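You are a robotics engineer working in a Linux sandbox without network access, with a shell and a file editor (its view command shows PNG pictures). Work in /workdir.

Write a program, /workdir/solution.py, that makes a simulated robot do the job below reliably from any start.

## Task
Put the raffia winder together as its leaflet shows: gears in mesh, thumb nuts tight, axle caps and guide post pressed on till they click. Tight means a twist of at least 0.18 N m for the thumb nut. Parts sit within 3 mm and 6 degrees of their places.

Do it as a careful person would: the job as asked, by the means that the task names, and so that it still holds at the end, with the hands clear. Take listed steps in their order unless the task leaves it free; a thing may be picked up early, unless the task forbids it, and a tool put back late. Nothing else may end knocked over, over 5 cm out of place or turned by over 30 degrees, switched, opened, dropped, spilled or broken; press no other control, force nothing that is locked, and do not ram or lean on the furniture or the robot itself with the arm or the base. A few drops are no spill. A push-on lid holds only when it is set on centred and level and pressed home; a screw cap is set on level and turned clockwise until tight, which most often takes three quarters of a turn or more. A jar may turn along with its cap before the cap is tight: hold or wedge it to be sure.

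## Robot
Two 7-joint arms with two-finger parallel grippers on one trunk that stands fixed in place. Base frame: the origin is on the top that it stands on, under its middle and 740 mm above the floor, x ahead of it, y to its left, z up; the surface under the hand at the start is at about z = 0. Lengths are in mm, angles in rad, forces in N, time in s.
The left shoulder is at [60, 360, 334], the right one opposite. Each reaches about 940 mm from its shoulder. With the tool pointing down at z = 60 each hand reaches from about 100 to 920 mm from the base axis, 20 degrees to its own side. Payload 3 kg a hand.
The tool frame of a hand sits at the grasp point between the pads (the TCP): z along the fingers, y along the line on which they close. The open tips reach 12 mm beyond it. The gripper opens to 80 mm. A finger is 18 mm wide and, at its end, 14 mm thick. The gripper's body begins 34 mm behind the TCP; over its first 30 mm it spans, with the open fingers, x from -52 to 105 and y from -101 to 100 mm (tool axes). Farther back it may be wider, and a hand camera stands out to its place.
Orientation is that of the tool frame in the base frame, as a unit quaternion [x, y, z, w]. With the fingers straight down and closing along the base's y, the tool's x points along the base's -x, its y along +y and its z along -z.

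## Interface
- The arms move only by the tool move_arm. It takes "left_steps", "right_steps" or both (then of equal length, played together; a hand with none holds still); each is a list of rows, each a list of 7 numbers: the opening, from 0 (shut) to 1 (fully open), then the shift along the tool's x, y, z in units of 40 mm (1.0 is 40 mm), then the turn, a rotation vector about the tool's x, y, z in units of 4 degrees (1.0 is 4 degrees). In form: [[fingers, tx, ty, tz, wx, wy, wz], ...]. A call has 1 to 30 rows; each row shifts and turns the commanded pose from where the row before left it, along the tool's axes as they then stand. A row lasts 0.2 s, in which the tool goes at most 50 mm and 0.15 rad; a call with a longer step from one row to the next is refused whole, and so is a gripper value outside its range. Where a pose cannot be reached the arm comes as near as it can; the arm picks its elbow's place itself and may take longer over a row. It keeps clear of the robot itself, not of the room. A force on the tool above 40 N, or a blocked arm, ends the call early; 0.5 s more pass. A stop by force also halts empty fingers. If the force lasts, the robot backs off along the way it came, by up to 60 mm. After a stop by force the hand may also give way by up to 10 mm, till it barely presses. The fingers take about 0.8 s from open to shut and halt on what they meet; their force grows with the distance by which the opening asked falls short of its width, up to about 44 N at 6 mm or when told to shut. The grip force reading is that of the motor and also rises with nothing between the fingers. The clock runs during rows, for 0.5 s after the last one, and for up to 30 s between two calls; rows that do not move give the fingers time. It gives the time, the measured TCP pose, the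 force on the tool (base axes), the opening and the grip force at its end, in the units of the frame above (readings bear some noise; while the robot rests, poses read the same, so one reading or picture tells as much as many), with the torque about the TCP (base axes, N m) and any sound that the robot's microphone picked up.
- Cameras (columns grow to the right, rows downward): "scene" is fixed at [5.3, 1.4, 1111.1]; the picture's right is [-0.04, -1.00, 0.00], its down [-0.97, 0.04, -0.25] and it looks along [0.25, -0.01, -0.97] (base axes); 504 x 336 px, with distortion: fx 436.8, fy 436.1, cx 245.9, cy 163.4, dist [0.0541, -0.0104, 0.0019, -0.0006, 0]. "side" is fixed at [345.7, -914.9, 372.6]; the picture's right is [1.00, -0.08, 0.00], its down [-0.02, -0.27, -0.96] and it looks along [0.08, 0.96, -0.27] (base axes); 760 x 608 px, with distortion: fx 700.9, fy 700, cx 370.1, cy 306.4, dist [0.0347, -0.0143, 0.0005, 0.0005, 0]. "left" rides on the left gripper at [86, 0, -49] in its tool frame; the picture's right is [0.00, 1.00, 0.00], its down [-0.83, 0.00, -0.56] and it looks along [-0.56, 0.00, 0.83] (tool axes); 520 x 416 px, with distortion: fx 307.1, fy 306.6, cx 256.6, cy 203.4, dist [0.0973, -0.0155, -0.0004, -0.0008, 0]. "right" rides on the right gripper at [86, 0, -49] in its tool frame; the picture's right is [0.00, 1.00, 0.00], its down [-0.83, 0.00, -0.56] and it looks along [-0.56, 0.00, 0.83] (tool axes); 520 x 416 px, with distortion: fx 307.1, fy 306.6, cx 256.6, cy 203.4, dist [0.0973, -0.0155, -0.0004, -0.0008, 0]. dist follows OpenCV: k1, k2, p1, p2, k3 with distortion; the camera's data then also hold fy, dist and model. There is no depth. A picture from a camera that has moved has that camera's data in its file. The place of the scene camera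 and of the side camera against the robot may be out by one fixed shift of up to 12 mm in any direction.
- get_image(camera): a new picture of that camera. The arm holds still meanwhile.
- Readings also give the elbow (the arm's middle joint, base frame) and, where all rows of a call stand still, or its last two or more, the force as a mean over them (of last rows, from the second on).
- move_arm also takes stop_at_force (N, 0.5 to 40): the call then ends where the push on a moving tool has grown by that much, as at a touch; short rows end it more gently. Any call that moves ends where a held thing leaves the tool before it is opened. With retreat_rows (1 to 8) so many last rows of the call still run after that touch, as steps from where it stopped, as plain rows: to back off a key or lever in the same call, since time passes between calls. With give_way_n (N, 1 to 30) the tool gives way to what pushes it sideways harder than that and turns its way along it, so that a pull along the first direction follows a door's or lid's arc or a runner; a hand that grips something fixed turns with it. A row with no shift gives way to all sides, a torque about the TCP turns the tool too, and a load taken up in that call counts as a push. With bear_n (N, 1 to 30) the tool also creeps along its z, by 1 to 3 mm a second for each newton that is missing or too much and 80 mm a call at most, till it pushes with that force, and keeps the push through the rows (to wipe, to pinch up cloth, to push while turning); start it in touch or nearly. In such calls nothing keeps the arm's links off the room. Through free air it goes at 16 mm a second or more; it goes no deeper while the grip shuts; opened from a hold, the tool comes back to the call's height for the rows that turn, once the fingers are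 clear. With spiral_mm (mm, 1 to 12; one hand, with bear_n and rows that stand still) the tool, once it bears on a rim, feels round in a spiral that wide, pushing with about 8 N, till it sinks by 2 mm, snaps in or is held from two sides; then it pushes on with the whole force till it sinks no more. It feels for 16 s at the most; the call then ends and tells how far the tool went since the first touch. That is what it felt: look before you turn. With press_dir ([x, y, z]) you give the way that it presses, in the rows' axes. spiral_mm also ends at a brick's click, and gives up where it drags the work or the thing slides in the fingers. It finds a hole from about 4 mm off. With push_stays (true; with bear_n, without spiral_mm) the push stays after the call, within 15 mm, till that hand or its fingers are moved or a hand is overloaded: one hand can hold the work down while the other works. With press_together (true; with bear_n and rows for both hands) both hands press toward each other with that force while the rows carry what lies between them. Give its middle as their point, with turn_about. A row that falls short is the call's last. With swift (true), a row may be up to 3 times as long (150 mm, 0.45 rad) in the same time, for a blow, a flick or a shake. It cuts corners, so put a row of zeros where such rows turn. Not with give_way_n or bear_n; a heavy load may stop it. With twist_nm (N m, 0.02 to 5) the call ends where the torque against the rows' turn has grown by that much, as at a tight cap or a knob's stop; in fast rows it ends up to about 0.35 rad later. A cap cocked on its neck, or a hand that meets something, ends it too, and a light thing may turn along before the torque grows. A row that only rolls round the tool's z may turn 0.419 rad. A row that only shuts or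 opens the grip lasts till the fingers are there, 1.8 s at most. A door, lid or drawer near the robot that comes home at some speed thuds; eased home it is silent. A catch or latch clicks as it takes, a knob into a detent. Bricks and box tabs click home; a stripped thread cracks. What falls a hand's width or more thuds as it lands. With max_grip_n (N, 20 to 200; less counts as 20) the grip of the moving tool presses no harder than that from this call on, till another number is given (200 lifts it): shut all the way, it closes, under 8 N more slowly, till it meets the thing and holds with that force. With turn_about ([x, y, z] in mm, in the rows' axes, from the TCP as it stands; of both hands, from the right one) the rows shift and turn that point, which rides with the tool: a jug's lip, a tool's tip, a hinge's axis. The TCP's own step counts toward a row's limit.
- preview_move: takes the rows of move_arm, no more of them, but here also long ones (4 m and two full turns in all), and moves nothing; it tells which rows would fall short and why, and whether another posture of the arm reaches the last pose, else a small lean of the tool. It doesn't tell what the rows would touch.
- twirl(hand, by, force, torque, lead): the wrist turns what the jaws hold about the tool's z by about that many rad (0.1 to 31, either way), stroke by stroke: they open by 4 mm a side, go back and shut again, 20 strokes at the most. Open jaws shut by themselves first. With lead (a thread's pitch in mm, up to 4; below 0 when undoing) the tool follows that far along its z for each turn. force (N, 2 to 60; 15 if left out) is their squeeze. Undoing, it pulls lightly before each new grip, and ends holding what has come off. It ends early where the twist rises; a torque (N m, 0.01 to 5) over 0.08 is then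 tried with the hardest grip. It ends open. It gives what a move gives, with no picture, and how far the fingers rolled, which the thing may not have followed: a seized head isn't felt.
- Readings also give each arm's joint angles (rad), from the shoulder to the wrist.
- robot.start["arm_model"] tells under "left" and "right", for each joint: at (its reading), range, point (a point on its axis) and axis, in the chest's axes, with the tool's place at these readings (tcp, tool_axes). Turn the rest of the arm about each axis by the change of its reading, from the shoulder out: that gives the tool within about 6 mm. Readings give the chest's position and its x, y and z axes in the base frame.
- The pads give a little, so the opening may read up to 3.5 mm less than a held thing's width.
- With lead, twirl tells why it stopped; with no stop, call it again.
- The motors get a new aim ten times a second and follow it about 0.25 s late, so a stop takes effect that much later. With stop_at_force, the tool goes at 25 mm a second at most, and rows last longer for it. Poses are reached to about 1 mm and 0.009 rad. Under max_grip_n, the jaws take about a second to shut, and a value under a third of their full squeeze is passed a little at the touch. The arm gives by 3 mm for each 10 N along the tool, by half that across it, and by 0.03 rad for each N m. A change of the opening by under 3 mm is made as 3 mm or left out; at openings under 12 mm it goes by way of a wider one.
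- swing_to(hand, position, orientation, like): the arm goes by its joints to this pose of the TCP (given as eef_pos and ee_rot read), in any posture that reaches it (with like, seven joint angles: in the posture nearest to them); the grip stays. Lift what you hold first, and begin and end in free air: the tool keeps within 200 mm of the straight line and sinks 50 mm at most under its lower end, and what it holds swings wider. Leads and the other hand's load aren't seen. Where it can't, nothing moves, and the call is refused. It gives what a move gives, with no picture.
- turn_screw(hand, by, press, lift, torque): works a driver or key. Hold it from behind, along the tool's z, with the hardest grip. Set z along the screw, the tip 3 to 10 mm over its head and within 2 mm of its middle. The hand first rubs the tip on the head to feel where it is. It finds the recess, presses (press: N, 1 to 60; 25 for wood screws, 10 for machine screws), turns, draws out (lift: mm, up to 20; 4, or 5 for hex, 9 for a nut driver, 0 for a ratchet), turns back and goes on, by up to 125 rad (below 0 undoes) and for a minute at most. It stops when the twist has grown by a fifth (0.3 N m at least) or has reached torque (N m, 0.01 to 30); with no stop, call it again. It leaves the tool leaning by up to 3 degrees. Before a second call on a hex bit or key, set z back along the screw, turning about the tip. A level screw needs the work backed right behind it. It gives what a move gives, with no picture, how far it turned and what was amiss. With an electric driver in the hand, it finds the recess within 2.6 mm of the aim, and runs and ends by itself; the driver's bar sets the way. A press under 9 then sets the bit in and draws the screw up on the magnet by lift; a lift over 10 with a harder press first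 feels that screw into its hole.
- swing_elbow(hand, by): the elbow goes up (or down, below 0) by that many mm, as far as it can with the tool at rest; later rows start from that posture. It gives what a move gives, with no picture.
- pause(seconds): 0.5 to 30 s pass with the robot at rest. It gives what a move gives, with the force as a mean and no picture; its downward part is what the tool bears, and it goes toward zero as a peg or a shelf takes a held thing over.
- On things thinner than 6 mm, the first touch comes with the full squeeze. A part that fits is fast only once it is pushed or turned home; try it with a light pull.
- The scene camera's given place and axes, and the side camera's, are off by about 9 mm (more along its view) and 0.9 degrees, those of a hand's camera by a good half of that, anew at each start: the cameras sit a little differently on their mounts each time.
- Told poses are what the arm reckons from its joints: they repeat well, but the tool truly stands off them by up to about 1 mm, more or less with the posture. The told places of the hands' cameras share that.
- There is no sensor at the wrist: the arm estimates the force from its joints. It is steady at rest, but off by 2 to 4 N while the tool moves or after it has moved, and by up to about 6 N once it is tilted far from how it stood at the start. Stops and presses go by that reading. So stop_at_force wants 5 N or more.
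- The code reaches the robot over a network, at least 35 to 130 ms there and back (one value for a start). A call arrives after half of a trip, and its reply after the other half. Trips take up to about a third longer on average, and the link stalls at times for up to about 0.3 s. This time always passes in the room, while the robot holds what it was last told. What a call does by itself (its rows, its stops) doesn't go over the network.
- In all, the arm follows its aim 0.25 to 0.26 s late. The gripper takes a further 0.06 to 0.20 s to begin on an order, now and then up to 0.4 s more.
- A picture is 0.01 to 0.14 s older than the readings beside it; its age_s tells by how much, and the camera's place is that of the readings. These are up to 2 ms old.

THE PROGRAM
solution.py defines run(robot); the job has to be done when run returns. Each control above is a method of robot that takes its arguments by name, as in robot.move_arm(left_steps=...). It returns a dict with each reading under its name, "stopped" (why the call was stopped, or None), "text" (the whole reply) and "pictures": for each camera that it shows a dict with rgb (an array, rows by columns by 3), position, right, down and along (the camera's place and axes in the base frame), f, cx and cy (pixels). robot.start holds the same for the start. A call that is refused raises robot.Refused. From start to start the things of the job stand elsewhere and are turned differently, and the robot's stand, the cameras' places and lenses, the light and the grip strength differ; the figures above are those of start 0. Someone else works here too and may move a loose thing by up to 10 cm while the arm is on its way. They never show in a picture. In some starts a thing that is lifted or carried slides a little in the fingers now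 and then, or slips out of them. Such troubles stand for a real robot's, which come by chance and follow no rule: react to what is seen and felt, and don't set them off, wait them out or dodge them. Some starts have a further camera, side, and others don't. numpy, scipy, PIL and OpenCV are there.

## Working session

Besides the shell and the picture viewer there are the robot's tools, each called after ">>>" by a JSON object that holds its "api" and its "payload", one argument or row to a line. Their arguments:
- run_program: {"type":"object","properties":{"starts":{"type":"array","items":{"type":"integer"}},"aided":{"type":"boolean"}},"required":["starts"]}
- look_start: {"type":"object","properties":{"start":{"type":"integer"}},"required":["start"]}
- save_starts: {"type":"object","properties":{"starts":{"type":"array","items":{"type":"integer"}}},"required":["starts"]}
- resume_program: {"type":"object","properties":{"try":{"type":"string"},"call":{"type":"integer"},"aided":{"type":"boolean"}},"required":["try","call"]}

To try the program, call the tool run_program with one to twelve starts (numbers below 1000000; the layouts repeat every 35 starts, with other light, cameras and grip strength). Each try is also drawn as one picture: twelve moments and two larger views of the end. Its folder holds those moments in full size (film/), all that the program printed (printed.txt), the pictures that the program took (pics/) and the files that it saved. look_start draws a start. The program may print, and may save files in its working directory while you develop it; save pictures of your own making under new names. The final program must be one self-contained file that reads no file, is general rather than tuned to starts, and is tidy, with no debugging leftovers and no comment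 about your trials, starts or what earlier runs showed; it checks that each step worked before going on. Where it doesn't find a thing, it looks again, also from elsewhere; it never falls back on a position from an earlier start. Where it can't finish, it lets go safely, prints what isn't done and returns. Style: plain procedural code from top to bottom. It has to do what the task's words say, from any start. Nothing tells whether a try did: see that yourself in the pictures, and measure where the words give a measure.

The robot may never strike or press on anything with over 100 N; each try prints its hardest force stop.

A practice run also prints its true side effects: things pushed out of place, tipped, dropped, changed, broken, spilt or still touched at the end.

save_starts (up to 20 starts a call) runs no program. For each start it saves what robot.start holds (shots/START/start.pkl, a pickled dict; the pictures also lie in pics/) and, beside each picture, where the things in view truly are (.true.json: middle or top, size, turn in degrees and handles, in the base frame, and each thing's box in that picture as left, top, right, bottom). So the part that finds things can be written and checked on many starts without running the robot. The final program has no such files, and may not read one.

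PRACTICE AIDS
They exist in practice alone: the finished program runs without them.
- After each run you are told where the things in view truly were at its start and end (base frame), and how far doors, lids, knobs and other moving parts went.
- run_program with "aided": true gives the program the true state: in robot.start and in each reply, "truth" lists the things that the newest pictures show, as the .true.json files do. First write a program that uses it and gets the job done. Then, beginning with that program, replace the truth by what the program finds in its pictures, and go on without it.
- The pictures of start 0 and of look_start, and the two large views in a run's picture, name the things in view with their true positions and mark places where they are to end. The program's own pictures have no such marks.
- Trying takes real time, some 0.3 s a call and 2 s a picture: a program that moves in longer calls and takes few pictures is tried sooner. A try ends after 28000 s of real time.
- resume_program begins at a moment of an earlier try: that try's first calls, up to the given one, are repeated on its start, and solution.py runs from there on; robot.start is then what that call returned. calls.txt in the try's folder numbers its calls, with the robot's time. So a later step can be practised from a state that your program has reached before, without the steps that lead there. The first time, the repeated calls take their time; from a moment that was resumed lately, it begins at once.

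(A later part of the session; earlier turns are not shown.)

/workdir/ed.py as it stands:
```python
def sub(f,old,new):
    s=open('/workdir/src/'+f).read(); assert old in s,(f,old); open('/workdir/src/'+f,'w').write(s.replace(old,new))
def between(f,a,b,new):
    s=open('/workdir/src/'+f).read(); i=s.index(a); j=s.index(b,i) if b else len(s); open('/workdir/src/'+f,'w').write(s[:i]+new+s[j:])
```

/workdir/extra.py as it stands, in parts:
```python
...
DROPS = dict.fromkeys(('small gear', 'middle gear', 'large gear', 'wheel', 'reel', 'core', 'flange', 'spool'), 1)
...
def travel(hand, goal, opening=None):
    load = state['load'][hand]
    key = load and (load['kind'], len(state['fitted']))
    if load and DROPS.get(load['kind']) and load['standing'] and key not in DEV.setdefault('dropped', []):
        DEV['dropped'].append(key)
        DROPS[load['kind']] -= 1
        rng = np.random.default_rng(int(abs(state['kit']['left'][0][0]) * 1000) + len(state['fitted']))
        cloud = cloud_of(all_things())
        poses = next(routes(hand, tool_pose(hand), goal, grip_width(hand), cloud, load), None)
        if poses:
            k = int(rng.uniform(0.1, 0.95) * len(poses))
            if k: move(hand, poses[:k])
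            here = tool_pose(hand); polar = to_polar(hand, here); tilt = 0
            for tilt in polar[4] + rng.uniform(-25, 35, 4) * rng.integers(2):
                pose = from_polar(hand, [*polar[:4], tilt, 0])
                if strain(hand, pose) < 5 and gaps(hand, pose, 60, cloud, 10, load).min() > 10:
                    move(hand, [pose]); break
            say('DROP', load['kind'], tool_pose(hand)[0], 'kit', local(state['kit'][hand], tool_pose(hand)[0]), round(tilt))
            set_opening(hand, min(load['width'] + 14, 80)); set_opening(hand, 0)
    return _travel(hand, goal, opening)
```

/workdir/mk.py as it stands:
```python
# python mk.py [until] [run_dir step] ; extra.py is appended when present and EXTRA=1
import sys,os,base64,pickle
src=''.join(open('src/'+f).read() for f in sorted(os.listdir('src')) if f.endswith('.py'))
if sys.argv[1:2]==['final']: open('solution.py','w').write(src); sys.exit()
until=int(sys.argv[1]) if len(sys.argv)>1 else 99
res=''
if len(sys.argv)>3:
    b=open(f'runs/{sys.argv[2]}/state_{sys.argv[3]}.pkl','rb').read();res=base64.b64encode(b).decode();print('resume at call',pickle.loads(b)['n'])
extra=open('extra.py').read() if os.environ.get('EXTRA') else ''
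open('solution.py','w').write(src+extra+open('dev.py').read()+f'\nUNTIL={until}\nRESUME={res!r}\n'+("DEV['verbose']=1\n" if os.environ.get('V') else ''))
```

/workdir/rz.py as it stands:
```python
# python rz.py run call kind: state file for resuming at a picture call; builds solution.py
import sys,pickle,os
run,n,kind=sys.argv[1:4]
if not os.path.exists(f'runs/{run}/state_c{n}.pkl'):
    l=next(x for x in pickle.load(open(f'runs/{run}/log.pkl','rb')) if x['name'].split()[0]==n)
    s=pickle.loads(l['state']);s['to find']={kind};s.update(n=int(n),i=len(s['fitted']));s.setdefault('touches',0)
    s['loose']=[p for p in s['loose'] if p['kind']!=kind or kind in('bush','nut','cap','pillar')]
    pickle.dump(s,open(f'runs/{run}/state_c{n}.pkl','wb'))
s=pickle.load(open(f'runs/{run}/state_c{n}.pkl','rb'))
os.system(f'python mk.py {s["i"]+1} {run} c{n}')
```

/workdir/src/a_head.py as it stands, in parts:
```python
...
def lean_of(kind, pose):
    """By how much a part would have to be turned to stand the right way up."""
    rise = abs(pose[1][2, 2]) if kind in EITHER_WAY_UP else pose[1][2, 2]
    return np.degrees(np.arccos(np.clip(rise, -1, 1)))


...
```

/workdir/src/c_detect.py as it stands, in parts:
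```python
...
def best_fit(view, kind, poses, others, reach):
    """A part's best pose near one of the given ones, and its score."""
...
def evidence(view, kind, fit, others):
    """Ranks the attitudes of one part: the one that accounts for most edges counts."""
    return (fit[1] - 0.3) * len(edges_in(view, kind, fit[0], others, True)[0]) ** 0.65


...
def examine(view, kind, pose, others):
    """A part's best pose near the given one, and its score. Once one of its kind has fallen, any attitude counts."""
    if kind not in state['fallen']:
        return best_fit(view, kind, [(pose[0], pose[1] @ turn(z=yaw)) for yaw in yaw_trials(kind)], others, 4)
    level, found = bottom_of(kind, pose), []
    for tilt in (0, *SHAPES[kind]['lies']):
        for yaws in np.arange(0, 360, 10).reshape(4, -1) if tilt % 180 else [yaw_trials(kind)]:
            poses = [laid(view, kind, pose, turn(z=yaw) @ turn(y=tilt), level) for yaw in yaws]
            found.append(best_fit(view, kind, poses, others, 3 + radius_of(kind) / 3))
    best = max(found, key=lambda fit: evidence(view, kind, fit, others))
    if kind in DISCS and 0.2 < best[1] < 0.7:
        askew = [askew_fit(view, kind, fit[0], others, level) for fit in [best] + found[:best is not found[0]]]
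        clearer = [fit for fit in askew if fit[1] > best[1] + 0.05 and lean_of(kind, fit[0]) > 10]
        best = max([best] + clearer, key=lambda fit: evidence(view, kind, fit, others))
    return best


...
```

```bash
cd /workdir; export OMP_NUM_THREADS=1 OPENBLAS_NUM_THREADS=1 PYTHONPATH=.:$PYTHONPATH; cut -c1-170 runs/049_start195/dev.txt | grep -v "swing\|ELBOW"; python rz.py 048_start203 515 "large gear"
```

```text
[353] ===== 11 wheel t 833.2
[353] search ['wheel'] []
[356] found [([268.0, -139.0, 26.0], 151, 0.61, 'err [1.7 0.5 1.4] tilt 151 yawerr -22.4')]
[365] pick cap [243.1 -31.8  -1.5] l431 y5 t0 ro0 score 0.88 True w 16.8 
[368] grip 0.72 moved [-0.6  0.  -0.3] [ 0.  0. -0.] 
[369]   move_ l [199.3  39.9  13.1] F [ 1.2 -2.2  0.7] Mz 0.2 w 16.8 | row 9 (left hand): the force on the tool changed by as much as was asked; the comman | 
[371] set down True [199.2  40.   58.3] l349 y36 t0 ro-0
[378] pick cap [ 275.5 -259.5   -0.9] l653 y-19 t0 ro0 score 0.83 True w 17.2 
[381] grip 0.68 moved [-0.2 -0.  -0.2] [ 0.  0. -0.] 
[382]   move_ l [160.1 -61.   14.1] F [ 0.1 -0.3  1.3] Mz 0.18 w 17.2 | row 8 (left hand): the force on the tool changed by as much as was asked; the comman | 
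[384] set down True [159.6 -60.6  58.8] l432 y1 t0 ro-0
[390] pick wheel [ 267.9 -139.9   25.4] l542 y-53 t12 ro0 score 0.76 True LEAN 152 w 70.2 err [ 1.6 -0.7  0.6] tilt 151 yawerr -19.1
[395] set down True [ 392.7 -326.6  105.8] l763 y4 t-29 ro0
[395] search ['wheel'] []
[402] found [([389.0, -334.0, 26.0], 151, 0.65, 'err [-0.6  0.   1.3] tilt 151 yawerr 5.5')]
[408] pick wheel [ 386.1 -336.8   26.1] r332 y126 t-28 ro0 score 0.56 True LEAN 152 w 70.8 err [-2.4 -1.8  1.3] tilt 151 yawerr 18.2
[413] set down True [ 398.5 -404.6  100.4] r341 y-9 t71 ro-4
[413] search ['wheel'] []
[417] found [([398.0, -409.0, -0.0], 0, 0.68, 'err [ 0.6  0.3 -1.1] tilt 0 yawerr -0.5')]
[423] pick wheel [ 397.  -408.2    0.1] r341 y143 t0 ro0 score 0.75 True w 70.8 err [-0.   0.8 -0.9] tilt 0 yawerr -0.7
[426] grip 0.82 moved [ 0.5  0.  -0.2] [0. 0. 0.] err [ 0.4  0.  -0.4] tilt 0 yawerr -0.4
[426] over r397 y13 t-0 ro-0 seat [ 384.8 -129.9   53.8] shift [-0.1 -0.1  0.1]
[429] lowered True 54.4 off [ 0.5 -0.1]
[432] on pin [ 0.4 -0.3  0.3] yaw -92.8 match 0.81 err [ 0.1 -0.1 -0.9] tilt 0 yawerr 0.2
[432] on pin [ 0.3 -0.3  6.2] yaw -93.2 match 0.35 err [ 0.  -0.2  5.1] tilt 0 yawerr -0.2
[432] confirm True seat yaw -92.6
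[432] ===== 12 reel t 1069.9
[432] end t 1069.9 cpu 113
resume at call 515
```

>>> {"api": "resume_program", "payload": {
  "try": "048_start203",
  "call": 515,
  "aided": true
}}

```text
start 203: the program ran to its end; ended at 1187 s after 51 calls; force stops 0; side effects: none; picture: runs/050_start203/film.png
truly, at the start (base frame, mm): brass bush middle [482.0, 27.0, 5.0], turned 157.0 degrees; brass bush middle [220.0, 350.0, 5.0], turned -7.0 degrees; brass bush middle [224.0, -213.0, 5.0], turned -21.0 degrees; large gear middle [291.0, 51.0, 20.0], turned 12.0 degrees; small gear middle [263.0, -272.0, 20.0], turned -95.0 degrees; middle gear middle [335.0, -229.0, 9.0], turned -153.0 degrees; pillar middle [450.0, 181.0, 14.0], turned 103.0 degrees; pillar middle [417.0, 339.0, 14.0], turned -31.0 degrees; gear guard middle [500.0, 65.0, 15.0], turned -90.0 degrees; hand wheel middle [149.0, 114.0, 20.0], turned 83.0 degrees; reel middle [332.0, 347.0, 27.0], turned -16.0 degrees; card core middle [426.0, 443.0, 24.0], turned 69.0 degrees; top flange middle [211.0, 240.0, 9.0], turned -87.0 degrees; small raffia spool middle [515.0, 379.0, 25.0], turned -92.0 degrees; thumb nut middle [261.0, 168.0, 7.0], turned -169.0 degrees; thumb nut middle [512.0, -186.0, 7.0], turned -179.0 degrees
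truly, at the end (base frame, mm): brass bush middle [385.0, -30.0, 23.0], turned 108.0 degrees; brass bush middle [385.0, 24.0, 23.0], turned -70.0 degrees; brass bush middle [385.0, 63.0, 23.0], turned -22.0 degrees; large gear middle [385.0, -30.0, 48.0], turned -176.0 degrees; small gear middle [385.0, 63.0, 48.0], turned 97.0 degrees; middle gear middle [385.0, 24.0, 37.0], turned 40.0 degrees; pillar middle [450.0, 181.0, 14.0], turned 103.0 degrees; pillar middle [417.0, 339.0, 14.0], turned -31.0 degrees; gear guard middle [240.0, -82.0, 3.0], turned -45.0 degrees; hand wheel middle [149.0, 114.0, 20.0], turned 83.0 degrees; reel middle [332.0, 347.0, 27.0], turned -16.0 degrees; card core middle [426.0, 443.0, 24.0], turned 69.0 degrees; top flange middle [211.0, 240.0, 9.0], turned -87.0 degrees; small raffia spool middle [515.0, 379.0, 25.0], turned -92.0 degrees; thumb nut middle [261.0, 168.0, 7.0], turned -169.0 degrees; thumb nut middle [512.0, -186.0, 7.0], turned -179.0 degrees
```

```bash
cd /workdir; export OMP_NUM_THREADS=1 OPENBLAS_NUM_THREADS=1 PYTHONPATH=.:$PYTHONPATH; cut -c1-170 runs/050_start203/dev.txt | grep -v "swing\|ELBOW"; python rz.py 048_start200 122 "small gear"
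```

```text
[515] ===== 5 large gear t 996.8
[515] search ['large gear'] []
[519] found [([322.0, 16.0, 11.0], 19, 0.78, 'err [ 0.2 -0.2 -0.6] tilt 19 yawerr 2.1')]
[526] pick large gear [321.7  15.7  10.7] r457 y124 t0 ro0 score 0.78 False LEAN 19 w 79.9 err [ 0.2 -0.2 -0.6] tilt 19 yawerr 2.1
[526] search [] [('large gear', np.float64(0.42))]
[532] found [([322.0, 15.0, 10.0], 19, 0.76, 'err [ 0.7  0.4 -1. ] tilt 19 yawerr 2.0')]
[541] pick large gear [313.1  17.4   6.6] r457 y116 t0 ro0 score 0.44 True LEAN 11 w 63.4 err [-5.7  0.7 -3.9] tilt 19 yawerr 1.3
[547] set down True [ 559.1 -319.9   76.9] r501 y-18 t-12 ro3
[547] search ['large gear'] []
[551] found [([552.0, -317.0, -0.0], 0, 0.77, 'err [-0.1  0.  -0.3] tilt 0 yawerr -0.4')]
[557] pick large gear [ 551.6 -316.6   -0.2] r494 y10 t0 ro0 score 0.88 True w 19.4 err [-0.4  0.4 -0.3] tilt 0 yawerr -0.4
[560] grip 0.49 moved [-0.  -0.  -0.3] [0.  0.1 0.4] err [ 0.  -0.2  0.3] tilt 1 yawerr 0.6
[560] over r464 y18 t0 ro0 seat [384.6 -29.9  28. ] shift [-0.3  0.1  0. ]
[563] lowered True 28.7 off [0.2 0. ]
[566] on pin [0.2 0.3 0.6] yaw -176.2 match 0.55 err [-0.2  0.4  0.5] tilt 0 yawerr -0.2
[566] on pin [-0.   0.   5.8] yaw 178.7 match 0.18 err [-0.4  0.1  5.7] tilt 0 yawerr -5.3
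[566] confirm True seat yaw 95.0
[566] ===== 6 pillar t 1187.3
[566] end t 1187.3 cpu 105
resume at call 122
```

>>> {"api": "resume_program", "payload": {
  "try": "048_start200",
  "call": 122,
  "aided": true
}}

```text
start 200: the program ran to its end; ended at 694 s after 151 calls; force stops 0; side effects: none; picture: runs/051_start200/film.png
truly, at the start (base frame, mm): brass bush middle [311.0, 111.0, 5.0], turned 141.0 degrees; brass bush middle [229.0, 17.0, 5.0], turned -75.0 degrees; brass bush middle [288.0, -473.0, 5.0], turned -14.0 degrees; large gear middle [185.0, -441.0, 20.0], turned 91.0 degrees; small gear middle [197.0, -147.0, 20.0], turned 38.0 degrees; middle gear middle [233.0, -556.0, 9.0], turned -67.0 degrees; pillar middle [443.0, -185.0, 14.0], turned -113.0 degrees; pillar middle [300.0, -10.0, 14.0], turned 16.0 degrees; gear guard middle [500.0, -135.0, 15.0], turned -90.0 degrees; hand wheel middle [477.0, -353.0, 20.0], turned 1.0 degrees; reel middle [190.0, 173.0, 27.0], turned 5.0 degrees; card core middle [375.0, 93.0, 24.0], turned -24.0 degrees; top flange middle [340.0, 215.0, 9.0], turned -24.0 degrees; small raffia spool middle [303.0, -122.0, 25.0], turned -23.0 degrees; thumb nut middle [497.0, -456.0, 7.0], turned 156.0 degrees; thumb nut middle [182.0, -228.0, 7.0], turned 154.0 degrees
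truly, at the end (base frame, mm): brass bush middle [385.0, -176.0, 23.0], turned -38.0 degrees; brass bush middle [385.0, -137.0, 23.0], turned -106.0 degrees; brass bush middle [385.0, -230.0, 23.0], turned 69.0 degrees; large gear middle [185.0, -441.0, 20.0], turned 91.0 degrees; small gear middle [385.0, -137.0, 48.0], turned -81.0 degrees; middle gear middle [233.0, -556.0, 9.0], turned -67.0 degrees; pillar middle [279.0, 58.0, 14.0], turned -52.0 degrees; pillar middle [300.0, -10.0, 14.0], turned 16.0 degrees; gear guard middle [199.0, -60.0, 3.0], turned -91.0 degrees; hand wheel middle [477.0, -353.0, 20.0], turned 1.0 degrees; reel middle [190.0, 173.0, 27.0], turned 5.0 degrees; card core middle [375.0, 93.0, 24.0], turned -24.0 degrees; top flange middle [340.0, 215.0, 9.0], turned -24.0 degrees; small raffia spool middle [303.0, -122.0, 25.0], turned -23.0 degrees; thumb nut middle [497.0, -456.0, 7.0], turned 156.0 degrees; thumb nut middle [182.0, -228.0, 7.0], turned 154.0 degrees
```

```bash
cd /workdir; cut -c1-190 runs/051_start200/dev.txt | grep -v "swing\|ELBOW"
```

```text
[122] ===== 3 small gear t 225.9
[122] search ['small gear'] []
[130] found [([450.0, -98.0, 20.0], 109, 0.7, 'err [ 0.7  0.8 -0.6] tilt 104 yawerr 8.4')]
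[137] pick guard [ 487.  -134.5   12.3] r536 y53 t-0 ro-4 score 1 False w 55.9 err [-14.    0.5  -0.2] tilt 0 yawerr 0.1
[144]   move_ l [435.  -93.8  32.8] F [1.5 0.4 1.1] Mz 0.17 w 0.0 | row 6 (left hand): the force on the tool changed by as much as was asked; the comman | 
[145] shove True small gear
[145] search ['small gear'] []
[170] found [([465.0, -107.0, 20.0], 109, 0.65, 'err [ 1.4  0.6 -0.5] tilt 105 yawerr 9.3')]
[176] pick guard [ 490.5 -134.7   12.3] l622 y-43 t0 ro0 score 1 False w 56.4 err [-7.5  2.3 -0.2] tilt 0 yawerr 5.1
[176] search ['guard'] []
[188] find guard 3 [113.5  -2.2  14.6] [  6.7 119.8   0.1] 0.84 0 err [ 0.5  0.1 -0.4] tilt 0 yawerr -0.2
[188] found [([498.0, -137.0, 12.0], 0, 1.0, 'err [ 0.5  0.1 -0.4] tilt 0 yawerr -0.2')]
[195] pick guard [ 484.8 -136.3   12.6] r538 y50 t-0 ro-4 score 1 False w 55.9 err [-13.2   0.7   0.1] tilt 0 yawerr -0.2
[204] pick guard [ 486.1 -136.4   12.1] l624 y-46 t0 ro0 score 1 True w 43.7 err [ 2.1  1.6 -0.4] tilt 0 yawerr -0.2
[207] grip 0.53 moved [ 0.2  0.  -0.1] [-0.   0.   0.1] err [ 2.2  0.4 -0.3] tilt 0 yawerr 0.8
[208]   move_ l [199.8 -16.9  13.6] F [1.3 0.9 3.1] Mz 0.18 w 43.7 | row 8 (left hand): the force on the tool changed by as much as was asked; the comman | 
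[210] set down True [199.6 -17.1  58.4] l402 y-20 t0 ro-0
[213] pick pillar [ 444.7 -184.6   -0.1] l667 y55 t0 ro0 score 0.78 False w 29.6 err [-28.3   6.4  -0.1] tilt 0
[219] pick pillar [ 474.6 -190.    -0. ] l688 y-37 t0 ro0 score 0.83 True w 16.4 err [ 1.6  1.  -0.1] tilt 0
[222] grip 0.84 moved [-0.3 -0.1 -0.8] [ 0. -0. -0.] err [1.4 0.5 0.1] tilt 0
[223]   move_ l [278.9  58.7  23.9] F [0.8 1.4 2. ] Mz 0.24 w 16.4 | row 9 (left hand): the force on the tool changed by as much as was asked; the comman | 
[225] set down True [279.2  59.2  68.4] l372 y24 t0 ro0
[232] pick small gear [ 451.7 -107.4   20.2] l623 y-140 t-15 ro0 score 0.54 True LEAN 109 w 41.3 err [ 1.6  0.2 -0.3] tilt 104 yawerr 6.7
[236]   move_ l [525.8 296.7  20.1] F [3.1 0.8 4.2] Mz 0.31 w 41.3 | row 8 (left hand): the force on the tool changed by as much as was asked; the comman | 
[238] set down True [525.5 296.4  89.2] l470 y-22 t55 ro1
[238] search ['small gear'] []
[242] found [([518.0, 285.0, 20.0], 109, 0.55, 'err [-0.5  1.6 -0.5] tilt 104 yawerr -6.4')]
[248] pick small gear [518.2 283.8  20.1] l466 y79 t53 ro-0 score 0.56 True LEAN 109 w 34.6 err [-0.1  0.4 -0.4] tilt 104 yawerr -7.7
[254] set down True [549.3 269.5  77.1] l498 y-125 t-28 ro-1
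[254] search ['small gear'] []
[258] found [([541.0, 261.0, -0.0], 0, 0.75, 'err [ 0.6  1.7 -0.2] tilt 0 yawerr 0.1')]
[264] pick small gear [540.9 260.4   0.3] l491 y27 t0 ro0 score 0.86 True w 19.0 err [0.9 1.4 0.1] tilt 0 yawerr -0.0
[267] grip 0.46 moved [-0.4 -0.  -0.2] [0.  0.1 0.1] err [ 1.5  0.2 -0.5] tilt 0 yawerr 0.0
[267] over l593 y-9 t-0 ro-0 seat [ 386.6 -135.5   28. ] shift [1.6 1.2 0. ]
[270] lowered True 84.9 off [-0.2 -1.1]
[273] on pin [0.  0.1 1.1] yaw 99.2 match 0.47 err [1.6 1.6 0.9] tilt 0 yawerr 0.2
[273] on pin [-0.2  0.1  5.7] yaw 179.3 match 0.28 err [1.4 1.6 5.6] tilt 0 yawerr 8.3
[273] confirm True seat yaw 89.9
[273] ===== 4 middle gear t 694.0
[273] end t 694.0 cpu 209
```

```bash
cd /workdir; export OMP_NUM_THREADS=1 OPENBLAS_NUM_THREADS=1 PYTHONPATH=.:$PYTHONPATH; cat > t2.py <<'E'
from ed import *
sub('c_detect.py',"""    best = max(found, key=lambda fit: evidence(view, kind, fit, others))
""","""    if lean_of(kind, pose) > 10:
        found.append(best_fit(view, kind, [pose, pose], others, 3))
    best = max(found, key=lambda fit: evidence(view, kind, fit, others))
""")
E
grep -c "pose, pose" src/c_detect.py || python t2.py; sed -n '/^def evidence/,/^def room_of/p' src/c_detect.py; diff extra_drop.py extra_drop2.py; cat nm.py; ls runs | sed 's/.*start//' | sort -n | uniq | tr '\n' ' '
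```

```text
1
def evidence(view, kind, fit, others):
    """Ranks the attitudes of one part: the one that accounts for most edges counts."""
    return (fit[1] - 0.3) * len(edges_in(view, kind, fit[0], others, True)[0]) ** 0.65


def laid(view, kind, pose, axes, level):
    """The pose in which a part that is turned so lies on a level, where the view shows the given pose."""
    lying = resting(kind, level * UP, axes)
    heart = placed(lying, heart_of(kind))
    return shifted(lying, on_ray(view['camera'][0], placed(pose, heart_of(kind)), heart[2]) - heart)


def askew_fit(view, kind, pose, others, level):
    """The pose and score of a part that leans on something, or has rolled on, from near the given pose."""
    tips = [np.zeros(3), *ring(0, 0, 0, 10, 8)[0], *ring(0, 0, 0, 20, 12)[0]]
    pose, _ = best_fit(view, kind, [laid(view, kind, pose, turn(*tip) @ pose[1], level) for tip in tips], others, 5)
    pose, _ = search_pose([view], kind, pose, np.zeros((1, 3)), range(-45, 45, 3), others)
    pose, _ = fit_pose([view], kind, pose, np.array([3, 3, 3, 6, 6, 6]), others, reaches=(4, 3, 2.5, 2))
    return best_fit(view, kind, [laid(view, kind, pose, pose[1], level)], others, 1.5)


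def examine(view, kind, pose, others):
    """A part's best pose near the given one, and its score. Once one of its kind has fallen, any attitude counts."""
    if kind not in state['fallen']:
        return best_fit(view, kind, [(pose[0], pose[1] @ turn(z=yaw)) for yaw in yaw_trials(kind)], others, 4)
    level, found = bottom_of(kind, pose), []
    for tilt in (0, *SHAPES[kind]['lies']):
        for yaws in np.arange(0, 360, 10).reshape(4, -1) if tilt % 180 else [yaw_trials(kind)]:
            poses = [laid(view, kind, pose, turn(z=yaw) @ turn(y=tilt), level) for yaw in yaws]
            found.append(best_fit(view, kind, poses, others, 3 + radius_of(kind) / 3))
    best = max(found, key=lambda fit: evidence(view, kind, fit, others))
    if kind in DISCS and 0.2 < best[1] < 0.7:
        askew = [askew_fit(view, kind, fit[0], others, level) for fit in [best] + found[:best is not found[0]]]
        clearer = [fit for fit in askew if fit[1] > best[1] + 0.05 and lean_of(kind, fit[0]) > 10]
        best = max([best] + clearer, key=lambda fit: evidence(view, kind, fit, others))
    return best


def room_of(thing):
3c3
< DROPS = {'bush': 3, 'pillar': 2, 'nut': 2, 'cap': 2}
---
> DROPS = dict.fromkeys(('small gear', 'middle gear', 'large gear', 'wheel', 'reel', 'core', 'flange', 'spool'), 1)
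15c15
<             k = int(rng.uniform(0, 0.8) * len(poses))
---
>             k = int(rng.uniform(0.1, 0.95) * len(poses))
18c18
<             for tilt in (rng.uniform(45, 70), 45, -35, 30):
---
>             for tilt in polar[4] + rng.uniform(-25, 35, 4) * rng.integers(2):
import sys,glob,re,collections
for d in sorted(sum((glob.glob(f'runs/{a}_start*') for a in sys.argv[1:]),[])):
    ev=[];step=''
    for l in open(d+'/dev.txt'):
        m=re.match(r'\[(\d+)\] +(.*)',l); 
        if not m: continue
        n,t=m.groups()
        if t.startswith('====='): step=' '.join(t.split()[2:-2]); continue
        e=None
        if t.startswith('pick') and ' False' in t: e='pickF'
        elif t.startswith('lowered False'): e='lowF'
        elif t.startswith('confirm False'): e='confF'
        elif 'NONE' in t: e='overNONE'
        elif t.startswith('search') and step: e='search'
        elif t.startswith('shove'): e='shove'
        elif t.startswith('set down False'): e='downF'
        elif 'left the tool' in t: e='slip'
        elif t.startswith('caught True') or t.startswith('stuck True'): e=t.split()[0]
        elif 'leant' in t or 'blocked' in t or 'touch' in t.split('|')[-1] and 'first touch' not in t: e='LEAN'
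        elif t.startswith('grip') and float(t.split()[1])<0.3: e='grip'+t.split()[1]
        elif t.startswith('PREVIEW'): e='prev'
        if e: ev.append((step,e,n))
    out=[];
    for s,g in __import__('itertools').groupby(ev,key=lambda x:x[0]):
        g=list(g); c=collections.Counter(x[1] for x in g); out.append(f'{s or "survey"}@{g[0][2]}:'+','.join(k+(f'x{v}' if v>1 else '') for k,v in c.items()))
    print(d[5:],' | '.join(out))
0 1 2 3 4 5 6 7 8 9 10 11 12 13 14 15 16 17 18 19 20 21 22 23 24 25 26 27 28 29 30 31 32 33 34 36 37 38 39 40 41 42 43 44 45 46 47 48 49 50 51 52 53 54 55 56 57 58 59 60 61 63 64 68 79 105 109 116 126 131 132 134 135 136 137 139 141 143 145 148 154 158 163 168 171 172 175 176 177 179 181 182 184 185 186 187 188 190 193 194 195 196 197 198 199 200 201 202 203 204 205 207 242 
```

```bash
cd /workdir; export OMP_NUM_THREADS=1 OPENBLAS_NUM_THREADS=1 PYTHONPATH=.:$PYTHONPATH; python t2.py; grep -c "\[pose, pose\]" src/c_detect.py; python - <<'E'
s=open('extra_drop2.py').read()
s=s.replace("DROPS = dict.fromkeys(('small gear', 'middle gear', 'large gear', 'wheel', 'reel', 'core', 'flange', 'spool'), 1)","DROPS = dict(bush=0.25, pillar=0.4, nut=0.4, cap=0.4, guard=0.5, post=0.5, wheel=0.5, **dict.fromkeys(('small gear', 'middle gear', 'large gear', 'reel', 'core', 'flange', 'spool'), 0.3))")
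s=s.replace("        DROPS[load['kind']] -= 1\n","")
s=s.replace("        if poses:\n","        if poses and rng.uniform() < DROPS[load['kind']]:\n")
s=s.replace("rng.uniform(0.1, 0.95)","rng.uniform(0.05, 1.0)")
open('extra_drop3.py','w').write(s);open('extra.py','w').write(s)
E
EXTRA=1 python mk.py; python -c "import ast;ast.parse(open('solution.py').read())"; rm -f runs/0[0-3]*/log.pkl runs/047*/log.pkl
```

```text
1
```

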